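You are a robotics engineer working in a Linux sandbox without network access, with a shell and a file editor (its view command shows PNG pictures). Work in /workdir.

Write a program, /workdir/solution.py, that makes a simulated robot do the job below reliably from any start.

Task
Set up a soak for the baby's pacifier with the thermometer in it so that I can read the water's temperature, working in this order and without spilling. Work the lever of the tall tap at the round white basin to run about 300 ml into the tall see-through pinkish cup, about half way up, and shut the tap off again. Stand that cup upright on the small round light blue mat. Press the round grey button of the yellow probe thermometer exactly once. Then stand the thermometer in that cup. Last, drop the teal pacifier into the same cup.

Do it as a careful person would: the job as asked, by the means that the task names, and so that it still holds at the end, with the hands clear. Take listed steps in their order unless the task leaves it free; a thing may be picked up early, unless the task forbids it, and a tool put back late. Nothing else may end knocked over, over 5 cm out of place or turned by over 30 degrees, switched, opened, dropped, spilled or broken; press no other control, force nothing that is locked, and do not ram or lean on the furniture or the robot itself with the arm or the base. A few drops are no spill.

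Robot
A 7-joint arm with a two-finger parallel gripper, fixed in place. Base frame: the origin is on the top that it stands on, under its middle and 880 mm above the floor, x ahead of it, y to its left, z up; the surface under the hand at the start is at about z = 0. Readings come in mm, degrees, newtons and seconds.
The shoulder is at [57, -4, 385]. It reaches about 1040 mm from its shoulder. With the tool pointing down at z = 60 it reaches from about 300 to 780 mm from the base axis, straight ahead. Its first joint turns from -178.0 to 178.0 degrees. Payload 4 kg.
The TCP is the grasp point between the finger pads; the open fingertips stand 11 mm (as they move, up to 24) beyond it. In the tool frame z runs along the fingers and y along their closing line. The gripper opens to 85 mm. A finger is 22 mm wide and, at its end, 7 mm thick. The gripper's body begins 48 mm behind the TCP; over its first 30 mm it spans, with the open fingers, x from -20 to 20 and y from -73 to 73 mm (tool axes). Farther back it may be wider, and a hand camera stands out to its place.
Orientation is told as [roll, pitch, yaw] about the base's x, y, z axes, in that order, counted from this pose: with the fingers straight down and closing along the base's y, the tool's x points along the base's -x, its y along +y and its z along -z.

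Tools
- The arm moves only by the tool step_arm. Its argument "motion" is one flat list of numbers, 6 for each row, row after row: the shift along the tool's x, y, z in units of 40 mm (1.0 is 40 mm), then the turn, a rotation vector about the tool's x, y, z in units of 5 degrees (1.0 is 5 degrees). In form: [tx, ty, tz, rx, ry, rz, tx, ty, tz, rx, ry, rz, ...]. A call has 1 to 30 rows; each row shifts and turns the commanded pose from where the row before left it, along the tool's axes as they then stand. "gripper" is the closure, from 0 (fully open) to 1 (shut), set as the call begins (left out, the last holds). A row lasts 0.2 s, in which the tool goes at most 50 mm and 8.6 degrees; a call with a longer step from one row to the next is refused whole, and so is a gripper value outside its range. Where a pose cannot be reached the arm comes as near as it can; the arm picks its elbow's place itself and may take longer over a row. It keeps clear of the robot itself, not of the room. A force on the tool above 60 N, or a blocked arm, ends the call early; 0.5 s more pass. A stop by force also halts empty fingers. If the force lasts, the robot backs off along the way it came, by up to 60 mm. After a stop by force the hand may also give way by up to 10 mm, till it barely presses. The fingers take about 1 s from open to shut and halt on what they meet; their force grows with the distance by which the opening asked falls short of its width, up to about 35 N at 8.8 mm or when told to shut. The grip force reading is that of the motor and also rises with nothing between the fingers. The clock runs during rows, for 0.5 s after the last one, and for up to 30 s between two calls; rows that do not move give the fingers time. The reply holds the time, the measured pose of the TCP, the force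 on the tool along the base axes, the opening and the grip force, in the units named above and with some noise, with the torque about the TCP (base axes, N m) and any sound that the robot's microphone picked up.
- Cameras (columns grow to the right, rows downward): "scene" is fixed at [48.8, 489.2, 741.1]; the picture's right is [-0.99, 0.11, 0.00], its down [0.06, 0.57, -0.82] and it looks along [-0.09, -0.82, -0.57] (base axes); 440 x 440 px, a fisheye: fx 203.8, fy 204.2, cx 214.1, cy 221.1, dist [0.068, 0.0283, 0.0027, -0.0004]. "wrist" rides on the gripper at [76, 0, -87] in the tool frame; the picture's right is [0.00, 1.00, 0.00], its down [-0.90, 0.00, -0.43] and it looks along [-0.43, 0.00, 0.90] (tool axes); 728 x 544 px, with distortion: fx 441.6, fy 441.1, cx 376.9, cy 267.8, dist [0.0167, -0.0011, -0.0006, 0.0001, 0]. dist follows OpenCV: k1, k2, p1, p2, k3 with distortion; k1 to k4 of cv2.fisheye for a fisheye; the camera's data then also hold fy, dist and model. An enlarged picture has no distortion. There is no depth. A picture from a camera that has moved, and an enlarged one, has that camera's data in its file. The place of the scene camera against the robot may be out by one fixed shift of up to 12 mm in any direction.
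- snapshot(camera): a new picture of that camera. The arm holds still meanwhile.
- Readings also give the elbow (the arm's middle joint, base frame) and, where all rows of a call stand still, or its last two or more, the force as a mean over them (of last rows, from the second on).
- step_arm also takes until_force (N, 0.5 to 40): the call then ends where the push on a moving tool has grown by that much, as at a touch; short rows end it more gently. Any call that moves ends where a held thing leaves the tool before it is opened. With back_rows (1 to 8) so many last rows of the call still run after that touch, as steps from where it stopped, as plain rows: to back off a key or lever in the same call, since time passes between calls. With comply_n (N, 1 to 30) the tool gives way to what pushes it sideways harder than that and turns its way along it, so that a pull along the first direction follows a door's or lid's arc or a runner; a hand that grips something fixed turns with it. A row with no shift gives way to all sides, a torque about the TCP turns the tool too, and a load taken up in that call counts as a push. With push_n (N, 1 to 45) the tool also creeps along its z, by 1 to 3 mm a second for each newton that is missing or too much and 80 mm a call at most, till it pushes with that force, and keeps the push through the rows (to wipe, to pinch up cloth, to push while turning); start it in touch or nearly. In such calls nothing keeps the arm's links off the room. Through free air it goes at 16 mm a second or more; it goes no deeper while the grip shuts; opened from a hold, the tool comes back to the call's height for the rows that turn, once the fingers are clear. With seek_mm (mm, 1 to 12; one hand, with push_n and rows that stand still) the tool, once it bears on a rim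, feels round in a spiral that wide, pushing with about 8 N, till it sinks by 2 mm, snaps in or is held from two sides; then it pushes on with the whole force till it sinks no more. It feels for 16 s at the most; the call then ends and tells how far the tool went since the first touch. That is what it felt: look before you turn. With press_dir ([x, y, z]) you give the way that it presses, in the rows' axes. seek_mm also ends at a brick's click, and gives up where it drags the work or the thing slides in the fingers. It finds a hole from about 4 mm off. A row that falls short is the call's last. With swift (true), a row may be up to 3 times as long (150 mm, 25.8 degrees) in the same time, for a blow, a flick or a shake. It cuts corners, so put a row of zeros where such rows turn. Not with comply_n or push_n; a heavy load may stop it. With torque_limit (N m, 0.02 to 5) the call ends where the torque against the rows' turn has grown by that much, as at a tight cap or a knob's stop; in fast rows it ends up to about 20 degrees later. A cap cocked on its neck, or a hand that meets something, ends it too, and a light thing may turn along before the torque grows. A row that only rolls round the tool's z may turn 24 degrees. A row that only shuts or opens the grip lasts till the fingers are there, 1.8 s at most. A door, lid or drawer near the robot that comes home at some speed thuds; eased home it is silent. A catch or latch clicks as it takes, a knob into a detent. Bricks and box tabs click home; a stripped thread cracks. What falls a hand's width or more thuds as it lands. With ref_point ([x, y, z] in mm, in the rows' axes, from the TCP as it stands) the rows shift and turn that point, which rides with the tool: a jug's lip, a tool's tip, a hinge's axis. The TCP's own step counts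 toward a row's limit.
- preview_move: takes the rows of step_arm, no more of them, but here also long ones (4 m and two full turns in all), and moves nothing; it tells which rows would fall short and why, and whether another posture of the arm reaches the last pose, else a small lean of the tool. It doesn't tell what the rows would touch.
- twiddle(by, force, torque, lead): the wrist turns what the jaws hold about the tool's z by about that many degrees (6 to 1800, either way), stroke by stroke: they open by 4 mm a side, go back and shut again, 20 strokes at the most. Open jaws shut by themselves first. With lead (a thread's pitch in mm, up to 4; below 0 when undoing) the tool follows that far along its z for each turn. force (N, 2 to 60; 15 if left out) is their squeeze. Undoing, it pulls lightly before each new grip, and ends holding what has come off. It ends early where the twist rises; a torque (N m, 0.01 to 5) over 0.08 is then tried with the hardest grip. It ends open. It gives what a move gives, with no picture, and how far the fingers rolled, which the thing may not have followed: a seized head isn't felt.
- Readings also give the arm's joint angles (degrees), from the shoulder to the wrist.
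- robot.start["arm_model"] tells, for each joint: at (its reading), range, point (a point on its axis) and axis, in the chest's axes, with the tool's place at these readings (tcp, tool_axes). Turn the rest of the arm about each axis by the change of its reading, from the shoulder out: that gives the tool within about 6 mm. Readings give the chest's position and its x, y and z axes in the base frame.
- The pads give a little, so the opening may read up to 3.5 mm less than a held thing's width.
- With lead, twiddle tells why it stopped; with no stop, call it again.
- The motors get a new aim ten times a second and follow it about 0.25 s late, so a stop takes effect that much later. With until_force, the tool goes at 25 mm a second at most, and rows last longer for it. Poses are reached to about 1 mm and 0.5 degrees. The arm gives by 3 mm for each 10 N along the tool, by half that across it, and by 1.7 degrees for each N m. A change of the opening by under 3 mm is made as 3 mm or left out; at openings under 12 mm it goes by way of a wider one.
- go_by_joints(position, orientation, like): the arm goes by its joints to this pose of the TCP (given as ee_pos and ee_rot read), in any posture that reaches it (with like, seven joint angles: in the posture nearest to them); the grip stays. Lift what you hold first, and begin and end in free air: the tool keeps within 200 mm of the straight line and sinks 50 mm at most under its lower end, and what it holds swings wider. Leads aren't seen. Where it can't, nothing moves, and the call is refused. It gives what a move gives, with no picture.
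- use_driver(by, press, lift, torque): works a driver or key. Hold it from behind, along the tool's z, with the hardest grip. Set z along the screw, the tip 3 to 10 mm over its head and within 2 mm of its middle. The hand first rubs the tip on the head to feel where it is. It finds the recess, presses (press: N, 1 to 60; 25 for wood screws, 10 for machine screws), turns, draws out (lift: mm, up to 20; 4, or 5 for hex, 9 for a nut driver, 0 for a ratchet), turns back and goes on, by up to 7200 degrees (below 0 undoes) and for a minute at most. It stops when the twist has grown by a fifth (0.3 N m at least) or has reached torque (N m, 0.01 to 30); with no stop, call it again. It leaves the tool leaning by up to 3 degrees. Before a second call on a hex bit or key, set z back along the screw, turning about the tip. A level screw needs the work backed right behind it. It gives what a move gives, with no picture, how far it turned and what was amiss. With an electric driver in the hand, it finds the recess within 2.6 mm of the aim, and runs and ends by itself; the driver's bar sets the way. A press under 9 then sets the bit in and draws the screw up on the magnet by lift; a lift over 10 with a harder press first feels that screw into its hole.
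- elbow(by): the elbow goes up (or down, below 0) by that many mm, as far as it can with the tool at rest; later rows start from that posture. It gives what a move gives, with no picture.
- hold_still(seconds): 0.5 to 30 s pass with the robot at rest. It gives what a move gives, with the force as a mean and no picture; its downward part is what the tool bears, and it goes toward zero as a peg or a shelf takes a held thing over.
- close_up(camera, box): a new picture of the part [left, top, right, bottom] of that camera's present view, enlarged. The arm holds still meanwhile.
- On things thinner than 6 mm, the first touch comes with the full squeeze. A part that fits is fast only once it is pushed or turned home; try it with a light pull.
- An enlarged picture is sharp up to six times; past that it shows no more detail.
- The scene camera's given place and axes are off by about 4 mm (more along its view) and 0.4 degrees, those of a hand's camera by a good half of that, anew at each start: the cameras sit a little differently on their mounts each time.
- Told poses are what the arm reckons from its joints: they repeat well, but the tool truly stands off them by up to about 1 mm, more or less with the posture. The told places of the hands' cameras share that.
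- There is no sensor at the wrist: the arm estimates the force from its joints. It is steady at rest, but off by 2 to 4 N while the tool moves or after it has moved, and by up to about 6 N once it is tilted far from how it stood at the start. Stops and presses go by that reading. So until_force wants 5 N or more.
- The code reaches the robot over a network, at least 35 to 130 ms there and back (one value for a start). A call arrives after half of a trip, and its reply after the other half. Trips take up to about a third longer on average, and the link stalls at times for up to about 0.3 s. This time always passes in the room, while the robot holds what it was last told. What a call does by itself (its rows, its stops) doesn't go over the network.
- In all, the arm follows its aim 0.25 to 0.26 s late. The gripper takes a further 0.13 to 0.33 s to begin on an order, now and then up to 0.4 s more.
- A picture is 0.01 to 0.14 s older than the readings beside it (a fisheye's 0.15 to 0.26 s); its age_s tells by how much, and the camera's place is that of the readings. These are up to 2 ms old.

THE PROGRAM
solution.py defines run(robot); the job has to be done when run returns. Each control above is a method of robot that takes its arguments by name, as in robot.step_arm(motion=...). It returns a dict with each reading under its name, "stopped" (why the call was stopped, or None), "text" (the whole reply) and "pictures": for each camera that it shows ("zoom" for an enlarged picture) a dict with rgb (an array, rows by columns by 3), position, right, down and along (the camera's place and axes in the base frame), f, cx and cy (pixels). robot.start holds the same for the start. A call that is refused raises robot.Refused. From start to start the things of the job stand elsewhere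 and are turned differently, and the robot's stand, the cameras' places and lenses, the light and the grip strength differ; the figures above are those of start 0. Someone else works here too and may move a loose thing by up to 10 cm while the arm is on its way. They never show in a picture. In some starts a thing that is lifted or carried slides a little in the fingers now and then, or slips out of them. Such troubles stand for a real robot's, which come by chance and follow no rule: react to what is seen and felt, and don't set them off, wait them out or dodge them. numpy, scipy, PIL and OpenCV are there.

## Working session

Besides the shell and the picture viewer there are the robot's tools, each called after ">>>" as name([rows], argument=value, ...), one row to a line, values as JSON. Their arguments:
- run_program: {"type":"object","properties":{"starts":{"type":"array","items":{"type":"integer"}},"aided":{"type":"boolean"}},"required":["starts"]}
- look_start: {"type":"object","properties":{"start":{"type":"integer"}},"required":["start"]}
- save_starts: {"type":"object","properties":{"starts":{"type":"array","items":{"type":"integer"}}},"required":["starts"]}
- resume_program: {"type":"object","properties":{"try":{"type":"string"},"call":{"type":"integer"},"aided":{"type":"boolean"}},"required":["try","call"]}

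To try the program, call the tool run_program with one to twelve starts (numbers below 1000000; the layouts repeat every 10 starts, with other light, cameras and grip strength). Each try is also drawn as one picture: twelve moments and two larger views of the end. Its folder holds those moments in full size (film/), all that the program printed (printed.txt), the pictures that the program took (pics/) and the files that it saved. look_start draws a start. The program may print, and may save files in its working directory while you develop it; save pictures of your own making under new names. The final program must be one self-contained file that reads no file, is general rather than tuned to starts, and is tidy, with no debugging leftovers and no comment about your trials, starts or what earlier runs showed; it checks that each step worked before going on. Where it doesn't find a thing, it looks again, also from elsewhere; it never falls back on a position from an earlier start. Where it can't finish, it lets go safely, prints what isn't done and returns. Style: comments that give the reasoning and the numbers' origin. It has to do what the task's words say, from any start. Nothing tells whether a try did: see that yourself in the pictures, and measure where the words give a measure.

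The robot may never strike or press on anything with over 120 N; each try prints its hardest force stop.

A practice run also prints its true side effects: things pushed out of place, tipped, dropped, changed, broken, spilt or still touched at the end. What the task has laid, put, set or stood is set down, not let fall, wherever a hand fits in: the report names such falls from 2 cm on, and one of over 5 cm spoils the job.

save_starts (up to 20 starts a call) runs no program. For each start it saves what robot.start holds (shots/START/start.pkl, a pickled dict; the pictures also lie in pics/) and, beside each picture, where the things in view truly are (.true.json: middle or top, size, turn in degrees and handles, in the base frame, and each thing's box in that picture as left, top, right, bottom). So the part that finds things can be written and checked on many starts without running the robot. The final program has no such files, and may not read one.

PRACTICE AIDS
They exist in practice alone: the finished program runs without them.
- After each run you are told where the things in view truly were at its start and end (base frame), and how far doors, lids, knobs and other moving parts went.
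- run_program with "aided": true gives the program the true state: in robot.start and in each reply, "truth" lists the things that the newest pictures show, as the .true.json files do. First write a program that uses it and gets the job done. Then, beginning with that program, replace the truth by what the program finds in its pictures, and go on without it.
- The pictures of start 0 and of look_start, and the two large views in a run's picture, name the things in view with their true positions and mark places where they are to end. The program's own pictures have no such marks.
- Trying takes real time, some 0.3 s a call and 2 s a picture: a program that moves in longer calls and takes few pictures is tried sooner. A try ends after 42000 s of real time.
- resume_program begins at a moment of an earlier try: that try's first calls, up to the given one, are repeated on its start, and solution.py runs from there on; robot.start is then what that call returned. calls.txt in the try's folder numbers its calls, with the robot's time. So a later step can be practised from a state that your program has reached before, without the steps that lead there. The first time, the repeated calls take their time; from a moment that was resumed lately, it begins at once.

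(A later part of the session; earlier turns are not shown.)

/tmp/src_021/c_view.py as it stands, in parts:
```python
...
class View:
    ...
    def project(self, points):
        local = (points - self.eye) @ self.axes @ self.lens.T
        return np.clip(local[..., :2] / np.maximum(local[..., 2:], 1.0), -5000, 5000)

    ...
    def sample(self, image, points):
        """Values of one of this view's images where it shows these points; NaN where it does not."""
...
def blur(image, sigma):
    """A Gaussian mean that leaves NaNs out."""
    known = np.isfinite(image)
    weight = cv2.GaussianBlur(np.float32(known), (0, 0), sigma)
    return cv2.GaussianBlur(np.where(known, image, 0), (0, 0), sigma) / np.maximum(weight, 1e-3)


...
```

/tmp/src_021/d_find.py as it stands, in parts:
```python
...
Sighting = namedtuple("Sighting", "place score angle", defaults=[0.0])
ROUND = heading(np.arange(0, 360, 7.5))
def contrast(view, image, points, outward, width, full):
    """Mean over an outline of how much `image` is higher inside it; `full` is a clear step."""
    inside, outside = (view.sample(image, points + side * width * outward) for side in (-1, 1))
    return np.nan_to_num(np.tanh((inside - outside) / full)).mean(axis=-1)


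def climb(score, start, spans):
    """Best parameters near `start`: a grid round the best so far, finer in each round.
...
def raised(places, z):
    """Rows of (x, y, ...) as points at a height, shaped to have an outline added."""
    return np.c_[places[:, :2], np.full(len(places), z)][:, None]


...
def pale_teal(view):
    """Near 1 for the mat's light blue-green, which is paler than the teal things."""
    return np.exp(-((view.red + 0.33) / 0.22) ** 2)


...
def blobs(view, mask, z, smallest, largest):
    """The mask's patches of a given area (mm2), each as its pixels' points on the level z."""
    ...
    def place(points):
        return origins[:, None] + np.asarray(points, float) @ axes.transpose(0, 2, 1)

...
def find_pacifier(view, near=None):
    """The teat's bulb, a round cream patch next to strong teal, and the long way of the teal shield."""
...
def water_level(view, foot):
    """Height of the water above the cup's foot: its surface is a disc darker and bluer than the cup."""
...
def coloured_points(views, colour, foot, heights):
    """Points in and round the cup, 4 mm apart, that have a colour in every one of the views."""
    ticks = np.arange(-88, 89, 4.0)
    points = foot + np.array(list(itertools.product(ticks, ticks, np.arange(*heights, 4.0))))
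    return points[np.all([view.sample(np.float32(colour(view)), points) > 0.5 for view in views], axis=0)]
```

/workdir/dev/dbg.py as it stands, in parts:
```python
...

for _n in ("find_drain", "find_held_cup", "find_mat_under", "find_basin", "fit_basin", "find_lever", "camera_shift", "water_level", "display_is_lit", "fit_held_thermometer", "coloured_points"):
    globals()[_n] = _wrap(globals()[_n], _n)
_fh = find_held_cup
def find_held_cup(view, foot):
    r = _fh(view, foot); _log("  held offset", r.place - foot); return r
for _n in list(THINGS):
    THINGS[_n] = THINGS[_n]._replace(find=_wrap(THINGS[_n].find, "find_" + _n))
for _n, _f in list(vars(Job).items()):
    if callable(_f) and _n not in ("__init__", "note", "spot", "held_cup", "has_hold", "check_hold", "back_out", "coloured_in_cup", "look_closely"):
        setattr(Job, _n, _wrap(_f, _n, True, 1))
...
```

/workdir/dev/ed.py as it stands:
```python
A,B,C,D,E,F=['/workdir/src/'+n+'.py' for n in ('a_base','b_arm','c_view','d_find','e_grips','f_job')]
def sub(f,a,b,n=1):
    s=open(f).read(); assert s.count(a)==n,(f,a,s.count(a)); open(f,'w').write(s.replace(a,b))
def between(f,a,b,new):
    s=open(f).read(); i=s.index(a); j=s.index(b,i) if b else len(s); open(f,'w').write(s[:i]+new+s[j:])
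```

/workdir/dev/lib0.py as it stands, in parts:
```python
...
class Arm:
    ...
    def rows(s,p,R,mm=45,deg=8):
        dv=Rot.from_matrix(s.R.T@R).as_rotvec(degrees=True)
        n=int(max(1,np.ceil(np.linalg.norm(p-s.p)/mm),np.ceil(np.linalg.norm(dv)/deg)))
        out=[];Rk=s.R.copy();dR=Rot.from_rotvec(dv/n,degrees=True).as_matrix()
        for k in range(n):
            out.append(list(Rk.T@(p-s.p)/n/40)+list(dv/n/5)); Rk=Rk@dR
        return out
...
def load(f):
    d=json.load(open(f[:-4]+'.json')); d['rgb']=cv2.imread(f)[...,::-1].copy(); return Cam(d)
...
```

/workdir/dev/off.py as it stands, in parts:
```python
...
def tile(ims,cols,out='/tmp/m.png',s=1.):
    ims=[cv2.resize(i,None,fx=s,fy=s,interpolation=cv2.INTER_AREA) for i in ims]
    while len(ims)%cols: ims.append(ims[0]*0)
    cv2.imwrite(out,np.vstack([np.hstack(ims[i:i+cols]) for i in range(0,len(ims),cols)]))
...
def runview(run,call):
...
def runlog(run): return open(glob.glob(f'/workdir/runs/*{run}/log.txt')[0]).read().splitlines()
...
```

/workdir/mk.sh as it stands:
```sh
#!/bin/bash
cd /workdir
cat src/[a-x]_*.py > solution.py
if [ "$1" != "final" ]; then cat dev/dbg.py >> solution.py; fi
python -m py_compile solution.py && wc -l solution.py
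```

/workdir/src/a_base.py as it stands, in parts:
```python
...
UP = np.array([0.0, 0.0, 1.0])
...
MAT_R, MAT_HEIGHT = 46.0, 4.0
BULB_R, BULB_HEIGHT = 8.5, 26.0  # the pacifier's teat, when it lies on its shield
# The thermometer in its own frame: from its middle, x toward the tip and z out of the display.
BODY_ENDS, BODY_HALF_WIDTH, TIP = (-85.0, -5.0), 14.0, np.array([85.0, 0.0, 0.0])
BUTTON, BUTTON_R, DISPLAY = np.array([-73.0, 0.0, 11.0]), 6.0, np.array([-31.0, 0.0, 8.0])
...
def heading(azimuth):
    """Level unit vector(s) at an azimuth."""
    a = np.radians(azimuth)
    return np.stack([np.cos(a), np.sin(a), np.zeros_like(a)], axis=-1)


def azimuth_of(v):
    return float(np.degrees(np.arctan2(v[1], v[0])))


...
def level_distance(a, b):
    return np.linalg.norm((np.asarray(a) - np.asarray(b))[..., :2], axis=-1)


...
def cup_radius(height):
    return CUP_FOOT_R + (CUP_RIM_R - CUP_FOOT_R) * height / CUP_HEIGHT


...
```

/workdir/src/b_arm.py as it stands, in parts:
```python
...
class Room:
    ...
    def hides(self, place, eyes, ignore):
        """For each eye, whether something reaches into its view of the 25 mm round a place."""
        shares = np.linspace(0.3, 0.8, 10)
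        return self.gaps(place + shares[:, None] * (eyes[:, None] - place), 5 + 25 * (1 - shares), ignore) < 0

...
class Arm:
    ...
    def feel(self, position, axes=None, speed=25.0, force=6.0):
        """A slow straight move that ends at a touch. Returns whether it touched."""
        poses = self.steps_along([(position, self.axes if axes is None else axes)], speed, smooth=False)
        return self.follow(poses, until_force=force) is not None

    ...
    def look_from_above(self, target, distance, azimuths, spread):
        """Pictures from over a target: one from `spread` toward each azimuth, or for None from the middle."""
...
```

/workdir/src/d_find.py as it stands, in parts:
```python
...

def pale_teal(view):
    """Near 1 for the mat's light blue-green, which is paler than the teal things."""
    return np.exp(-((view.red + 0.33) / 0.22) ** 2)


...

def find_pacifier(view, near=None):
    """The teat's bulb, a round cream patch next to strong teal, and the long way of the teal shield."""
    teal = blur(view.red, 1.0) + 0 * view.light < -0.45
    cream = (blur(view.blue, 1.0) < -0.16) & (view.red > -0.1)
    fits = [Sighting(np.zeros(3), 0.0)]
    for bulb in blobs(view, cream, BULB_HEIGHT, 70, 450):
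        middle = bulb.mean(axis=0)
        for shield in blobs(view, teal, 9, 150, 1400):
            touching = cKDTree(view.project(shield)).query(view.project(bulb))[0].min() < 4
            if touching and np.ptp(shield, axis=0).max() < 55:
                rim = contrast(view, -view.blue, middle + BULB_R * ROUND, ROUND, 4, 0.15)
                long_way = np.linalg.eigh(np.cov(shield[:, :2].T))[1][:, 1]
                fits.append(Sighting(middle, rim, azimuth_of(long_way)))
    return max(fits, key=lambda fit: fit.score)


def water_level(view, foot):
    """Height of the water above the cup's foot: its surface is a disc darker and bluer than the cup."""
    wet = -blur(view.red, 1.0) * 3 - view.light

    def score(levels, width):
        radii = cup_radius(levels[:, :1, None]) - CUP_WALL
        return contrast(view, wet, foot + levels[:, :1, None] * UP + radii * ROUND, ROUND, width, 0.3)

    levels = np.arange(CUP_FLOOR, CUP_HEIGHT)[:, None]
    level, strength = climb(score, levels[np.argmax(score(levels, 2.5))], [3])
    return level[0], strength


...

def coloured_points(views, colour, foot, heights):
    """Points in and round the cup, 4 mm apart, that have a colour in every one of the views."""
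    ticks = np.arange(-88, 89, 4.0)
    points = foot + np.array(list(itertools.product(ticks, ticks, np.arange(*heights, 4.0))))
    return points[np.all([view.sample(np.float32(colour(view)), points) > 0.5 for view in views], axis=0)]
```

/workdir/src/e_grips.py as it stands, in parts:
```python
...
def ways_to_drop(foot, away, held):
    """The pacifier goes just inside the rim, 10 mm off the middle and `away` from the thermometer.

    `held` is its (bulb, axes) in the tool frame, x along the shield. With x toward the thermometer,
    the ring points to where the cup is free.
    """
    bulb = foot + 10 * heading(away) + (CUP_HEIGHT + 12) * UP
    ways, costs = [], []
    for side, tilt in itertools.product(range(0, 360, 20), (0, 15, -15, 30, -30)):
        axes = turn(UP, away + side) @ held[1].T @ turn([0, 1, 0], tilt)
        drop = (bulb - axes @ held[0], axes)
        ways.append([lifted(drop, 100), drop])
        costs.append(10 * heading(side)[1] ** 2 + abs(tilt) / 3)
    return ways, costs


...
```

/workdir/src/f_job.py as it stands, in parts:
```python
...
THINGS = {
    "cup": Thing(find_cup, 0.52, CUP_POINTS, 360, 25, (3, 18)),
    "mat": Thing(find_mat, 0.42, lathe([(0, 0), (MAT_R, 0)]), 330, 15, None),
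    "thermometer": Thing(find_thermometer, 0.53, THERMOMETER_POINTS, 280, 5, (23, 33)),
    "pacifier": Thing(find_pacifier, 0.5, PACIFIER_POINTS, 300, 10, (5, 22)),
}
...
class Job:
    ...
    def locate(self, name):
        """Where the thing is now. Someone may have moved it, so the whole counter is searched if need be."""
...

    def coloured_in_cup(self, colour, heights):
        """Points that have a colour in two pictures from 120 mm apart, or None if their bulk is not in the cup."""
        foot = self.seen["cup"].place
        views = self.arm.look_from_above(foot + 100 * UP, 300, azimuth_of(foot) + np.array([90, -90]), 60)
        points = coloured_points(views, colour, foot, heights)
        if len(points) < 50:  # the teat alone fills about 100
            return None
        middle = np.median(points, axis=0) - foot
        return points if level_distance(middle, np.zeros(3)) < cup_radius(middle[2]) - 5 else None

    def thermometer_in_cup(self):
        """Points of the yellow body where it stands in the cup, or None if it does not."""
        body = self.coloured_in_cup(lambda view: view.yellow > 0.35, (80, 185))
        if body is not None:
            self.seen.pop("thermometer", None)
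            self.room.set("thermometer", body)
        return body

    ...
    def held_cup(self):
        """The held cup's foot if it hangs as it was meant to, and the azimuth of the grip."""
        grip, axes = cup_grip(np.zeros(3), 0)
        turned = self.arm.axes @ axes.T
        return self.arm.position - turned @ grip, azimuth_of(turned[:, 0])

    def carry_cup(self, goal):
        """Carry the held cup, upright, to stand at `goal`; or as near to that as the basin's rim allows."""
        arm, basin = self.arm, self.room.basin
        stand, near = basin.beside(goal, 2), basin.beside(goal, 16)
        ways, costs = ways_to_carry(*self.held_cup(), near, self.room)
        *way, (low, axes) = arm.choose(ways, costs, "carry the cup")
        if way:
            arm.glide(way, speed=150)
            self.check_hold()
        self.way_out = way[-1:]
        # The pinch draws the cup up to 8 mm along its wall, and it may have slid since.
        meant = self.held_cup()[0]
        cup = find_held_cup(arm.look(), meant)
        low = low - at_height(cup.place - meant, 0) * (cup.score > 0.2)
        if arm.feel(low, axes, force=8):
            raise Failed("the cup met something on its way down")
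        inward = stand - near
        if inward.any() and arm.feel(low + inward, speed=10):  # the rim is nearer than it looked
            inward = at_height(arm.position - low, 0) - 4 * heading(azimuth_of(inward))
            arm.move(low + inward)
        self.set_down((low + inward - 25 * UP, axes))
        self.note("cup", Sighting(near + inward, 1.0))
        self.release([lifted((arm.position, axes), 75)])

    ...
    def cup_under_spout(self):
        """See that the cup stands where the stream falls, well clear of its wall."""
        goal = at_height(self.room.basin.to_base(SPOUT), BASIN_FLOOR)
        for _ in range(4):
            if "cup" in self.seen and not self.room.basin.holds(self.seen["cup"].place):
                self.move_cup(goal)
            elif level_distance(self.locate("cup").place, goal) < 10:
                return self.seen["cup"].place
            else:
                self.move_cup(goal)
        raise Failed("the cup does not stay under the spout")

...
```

View /tmp/m.png

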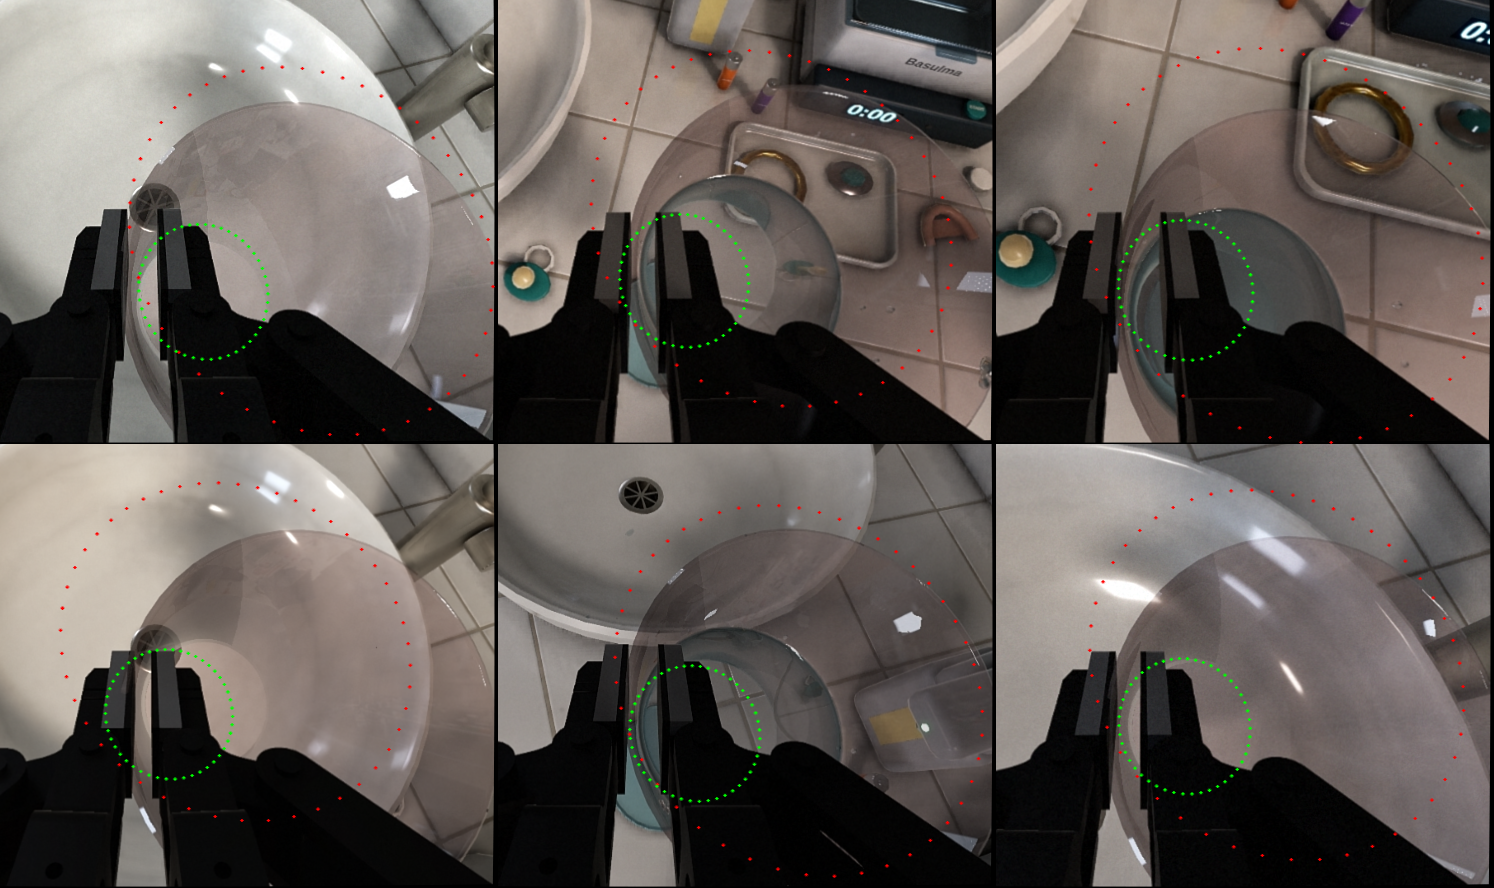

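```bash
cd /workdir && python - <<'EOF'
exec(open('/workdir/dev/ed.py').read())
between(D,"def find_held_cup(","def pale_teal(","")
between(F,"        # The pinch draws the cup","        if arm.feel(low, axes, force=8):",'''        # The pinch may turn the cup toward the fingers' line, and they then close further. For each
        # mm that they are under 12 apart, its foot has swung about 4 mm ahead.
        low = low - 4 * np.clip(12 - arm.opening, 0, 5) * heading(self.held_cup()[1])
''')
sub(F,'level_distance(self.locate("cup").place, goal) < 10:','level_distance(self.locate("cup").place, goal) < 15:')
sub(E,"costs.append(10 * heading(side)[1] ** 2 + abs(tilt) / 3)","costs.append(60 * heading(side)[1] ** 2 + abs(tilt) / 3)")
between(D,"def coloured_points(",None,'''def coloured_lumps(views, colour, foot, heights):
    """Lumps of points in and round the cup, 4 mm apart, that have a colour in every one of the views."""
    ticks = np.arange(-88, 89, 4.0)
    points = foot + np.stack(np.meshgrid(ticks, ticks, np.arange(*heights, 4.0)), axis=-1)
    shown = np.all([view.sample(np.float32(colour(view)), points) > 0.5 for view in views], axis=0)
    labels, count = ndimage.label(ndimage.binary_dilation(shown, iterations=2))  # bridges the display
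    return [points[shown & (labels == number)] for number in range(1, count + 1)]
''')
between(F,"    def coloured_in_cup(","    def thermometer_in_cup(",'''    def coloured_in_cup(self, colour, heights):
        """Points of the largest thing of a colour in the cup, by two pictures from 120 mm apart; or None."""
        foot = self.seen["cup"].place
        views = self.arm.look_from_above(foot + 100 * UP, 300, azimuth_of(foot) + np.array([90, -90]), 60)
        for lump in sorted(coloured_lumps(views, colour, foot, heights), key=len, reverse=True):
            middle = np.median(lump, axis=0) - foot
            # The smallest thing, the teat, fills about 100 points.
            if len(lump) >= 50 and np.hypot(*middle[:2]) < cup_radius(middle[2]) - 5:
                return lump
        return None

''')
sub('dev/dbg.py','"find_held_cup", ','')
sub('dev/dbg.py',', "coloured_points")',')')
between('dev/dbg.py','_fh = find_held_cup','for _n in list(THINGS):','')
sub('dev/dbg.py','"coloured_in_cup", ','')
EOF
python - <<'EOF'
exec(open('/workdir/dev/off.py').read())
import json
for f in glob.glob('shots/0/pics/*.true.json'):
    for t in json.load(open(f)):
        if isinstance(t,dict) and t['name'] in('pacifier','probe thermometer','measuring cup'): print(t)
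ims=[]
for run,c in (('023_start122',176),('023_start122',180),('023_start124',233),('023_start124',247),('021_start121',159),('021_start121',163),('021_start129',169),('021_start129',183)):
    v=runview(run,c); s=find_pacifier(v)
    g=np.stack(np.meshgrid(np.linspace(-45,45,360),np.linspace(-45,45,360)),-1); P=np.dstack([g+s.place[:2],np.full((360,360),7.)])
    im=np.dstack([v.sample(np.float32(v.rgb[...,k]),P) for k in (2,1,0)]); im=np.uint8(np.nan_to_num(im)).copy()
    for k in range(20,360,40): cv2.line(im,(k,0),(k,6),(0,0,255)); cv2.line(im,(0,k),(6,k),(0,0,255))
    ims.append(im)
tile(ims,4)
EOF
```

```text
(no output)
```

View /tmp/m.png

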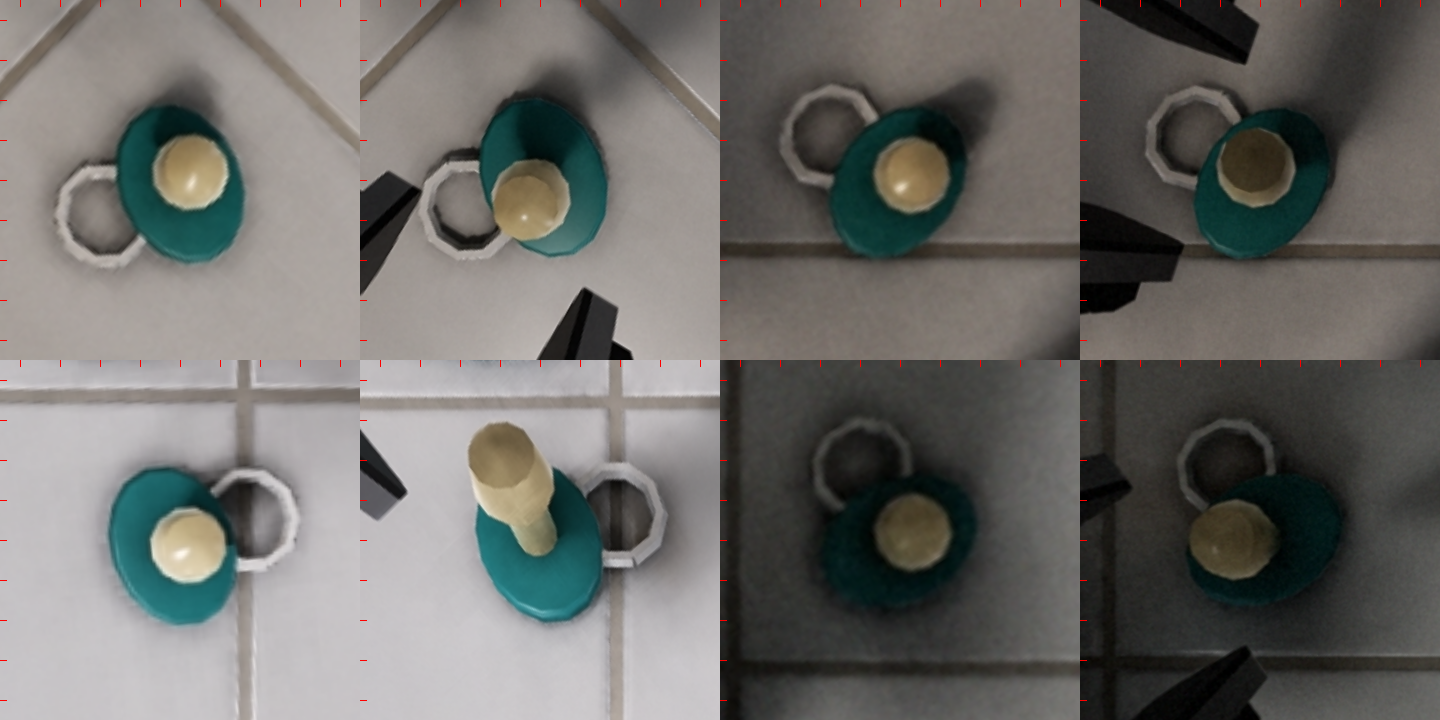

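```bash
cd /workdir && python - <<'EOF'
exec(open('/workdir/dev/ed.py').read())
sub(A,"BULB_R, BULB_HEIGHT = 8.5, 26.0  # the pacifier's teat, when it lies on its shield\n",
"BULB_R, BULB_HEIGHT = 8.5, 26.0  # the pacifier's teat, when it lies on its shield\nSHIELD_RADII, SHIELD_HEIGHT = np.array([20.0, 14.5, 0.0]), 7.0  # the ring adds 19 across it\n")
between(D,"def find_pacifier(","def water_level(",'''def shield_angle(view, middle):
    """The azimuth of the long way of the pacifier's oval shield, whose outline the teat partly hides."""
    def score(rows, width):
        axes = Rotation.from_euler("z", -rows[:, 2:], degrees=True).as_matrix()
        outline = raised(rows, SHIELD_HEIGHT) + SHIELD_RADII * ROUND @ axes
        return contrast(view, -view.red, outline, ROUND @ axes, width, 0.2)

    fits = [climb(score, [*middle[:2], angle], [6, 6, 30]) for angle in (0, 60, 120)]
    return max(fits, key=lambda fit: fit[1])[0][2]


def find_pacifier(view, near=None):
    """The teat's bulb: a round cream patch next to strong teal."""
    teal = blur(view.red, 1.0) + 0 * view.light < -0.45
    cream = (blur(view.blue, 1.0) < -0.16) & (view.red > -0.1)
    fits = [Sighting(np.zeros(3), 0.0)]
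    for bulb in blobs(view, cream, BULB_HEIGHT, 70, 450):
        middle = bulb.mean(axis=0)
        for shield in blobs(view, teal, SHIELD_HEIGHT, 150, 1400):
            touching = cKDTree(view.project(shield)).query(view.project(bulb))[0].min() < 4
            if touching and np.ptp(shield, axis=0).max() < 55:
                rim = contrast(view, -view.blue, middle + BULB_R * ROUND, ROUND, 4, 0.15)
                fits.append(Sighting(middle, rim, shield_angle(view, middle)))
    return max(fits, key=lambda fit: fit.score)


''')
sub(E,'''With x toward the thermometer,
    the ring points to where the cup is free.''','''The thermometer leaves a gap of
    44 mm: the shield's length passes that, but shield and ring together would jam in it.''')
EOF
python - <<'EOF'
exec(open('/workdir/dev/off.py').read())
for run in sorted(glob.glob('runs/02[13]*')+glob.glob('runs/019*')):
    run=run[5:]; L=runlog(run); i=[k for k,l in enumerate(L) if '> lower_pacifier' in l]
    if not i: continue
    cs=[int(l[1:4]) for l in L[i[0]:] if 'find_pacifier' in l][:2]
    print(run,[ (round(s.angle%180),round(s.score,2),s.place[:2]) for s in (find_pacifier(runview(run,c)) for c in cs)])
vs=[runview('023_start124',c) for c in (262,264)]
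print([(len(l),np.median(l,axis=0)) for l in coloured_lumps(vs,pacifier_colours,np.array([519.4,46.8,4]),(0,135))])
EOF
```

```text
019_start110 [(178, np.float32(0.9), array([ 680.2, -242.5])), (179, np.float32(0.95), array([ 678.6, -242.4]))]
019_start113 [(86, np.float32(0.95), array([767.5,  72.1])), (89, np.float32(0.9), array([767.7,  72.2]))]
019_start116 [(169, np.float32(0.93), array([618.5, -85.5])), (178, np.float32(0.66), array([620.4, -86. ]))]
019_start118 [(139, np.float32(0.91), array([ 550.6, -200.6])), (138, np.float32(0.95), array([ 550.7, -200.1]))]
021_start120 [(177, np.float32(0.92), array([ 682.2, -243.5])), (179, np.float32(0.96), array([ 680.7, -242.9]))]
021_start121 [(67, np.float32(0.89), array([545.5, -59.4])), (69, np.float32(0.69), array([545. , -57.2]))]
021_start123 [(88, np.float32(0.93), array([768.5,  72. ])), (87, np.float32(0.86), array([767.1,  70.9]))]
021_start125 [(108, np.float32(0.93), array([459.5, 291.4])), (115, np.float32(0.89), array([458.4, 290.7]))]
021_start126 [(170, np.float32(0.93), array([618.6, -84. ])), (0, 0.0, array([0., 0.]))]
021_start127 [(19, np.float32(0.92), array([767. , 249.7])), (0, 0.0, array([0., 0.]))]
021_start129 [(154, np.float32(0.95), array([ 706.7, -443.5])), (155, np.float32(0.93), array([ 706.1, -443.5]))]
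023_start122 [(70, np.float32(0.93), array([ 407.7, -472.9])), (72, np.float32(0.94), array([ 407.7, -473.3]))]
023_start124 [(125, np.float32(0.93), array([ 763.5, -427.3])), (116, np.float32(0.95), array([ 762.3, -428.9]))]
023_start126 [(170, np.float32(0.92), array([618.7, -84.5])), (173, np.float32(0.95), array([618.1, -84.9]))]
023_start128 [(138, np.float32(0.9), array([ 551.4, -200.6])), (138, np.float32(0.95), array([ 550.8, -200. ]))]
[(1090, array([515.4,  42.8,  84. ])), (9578, array([503.4, 122.8,  84. ]))]
```

```bash
cd /workdir && ./mk.sh
```

```text
1820 solution.py
```

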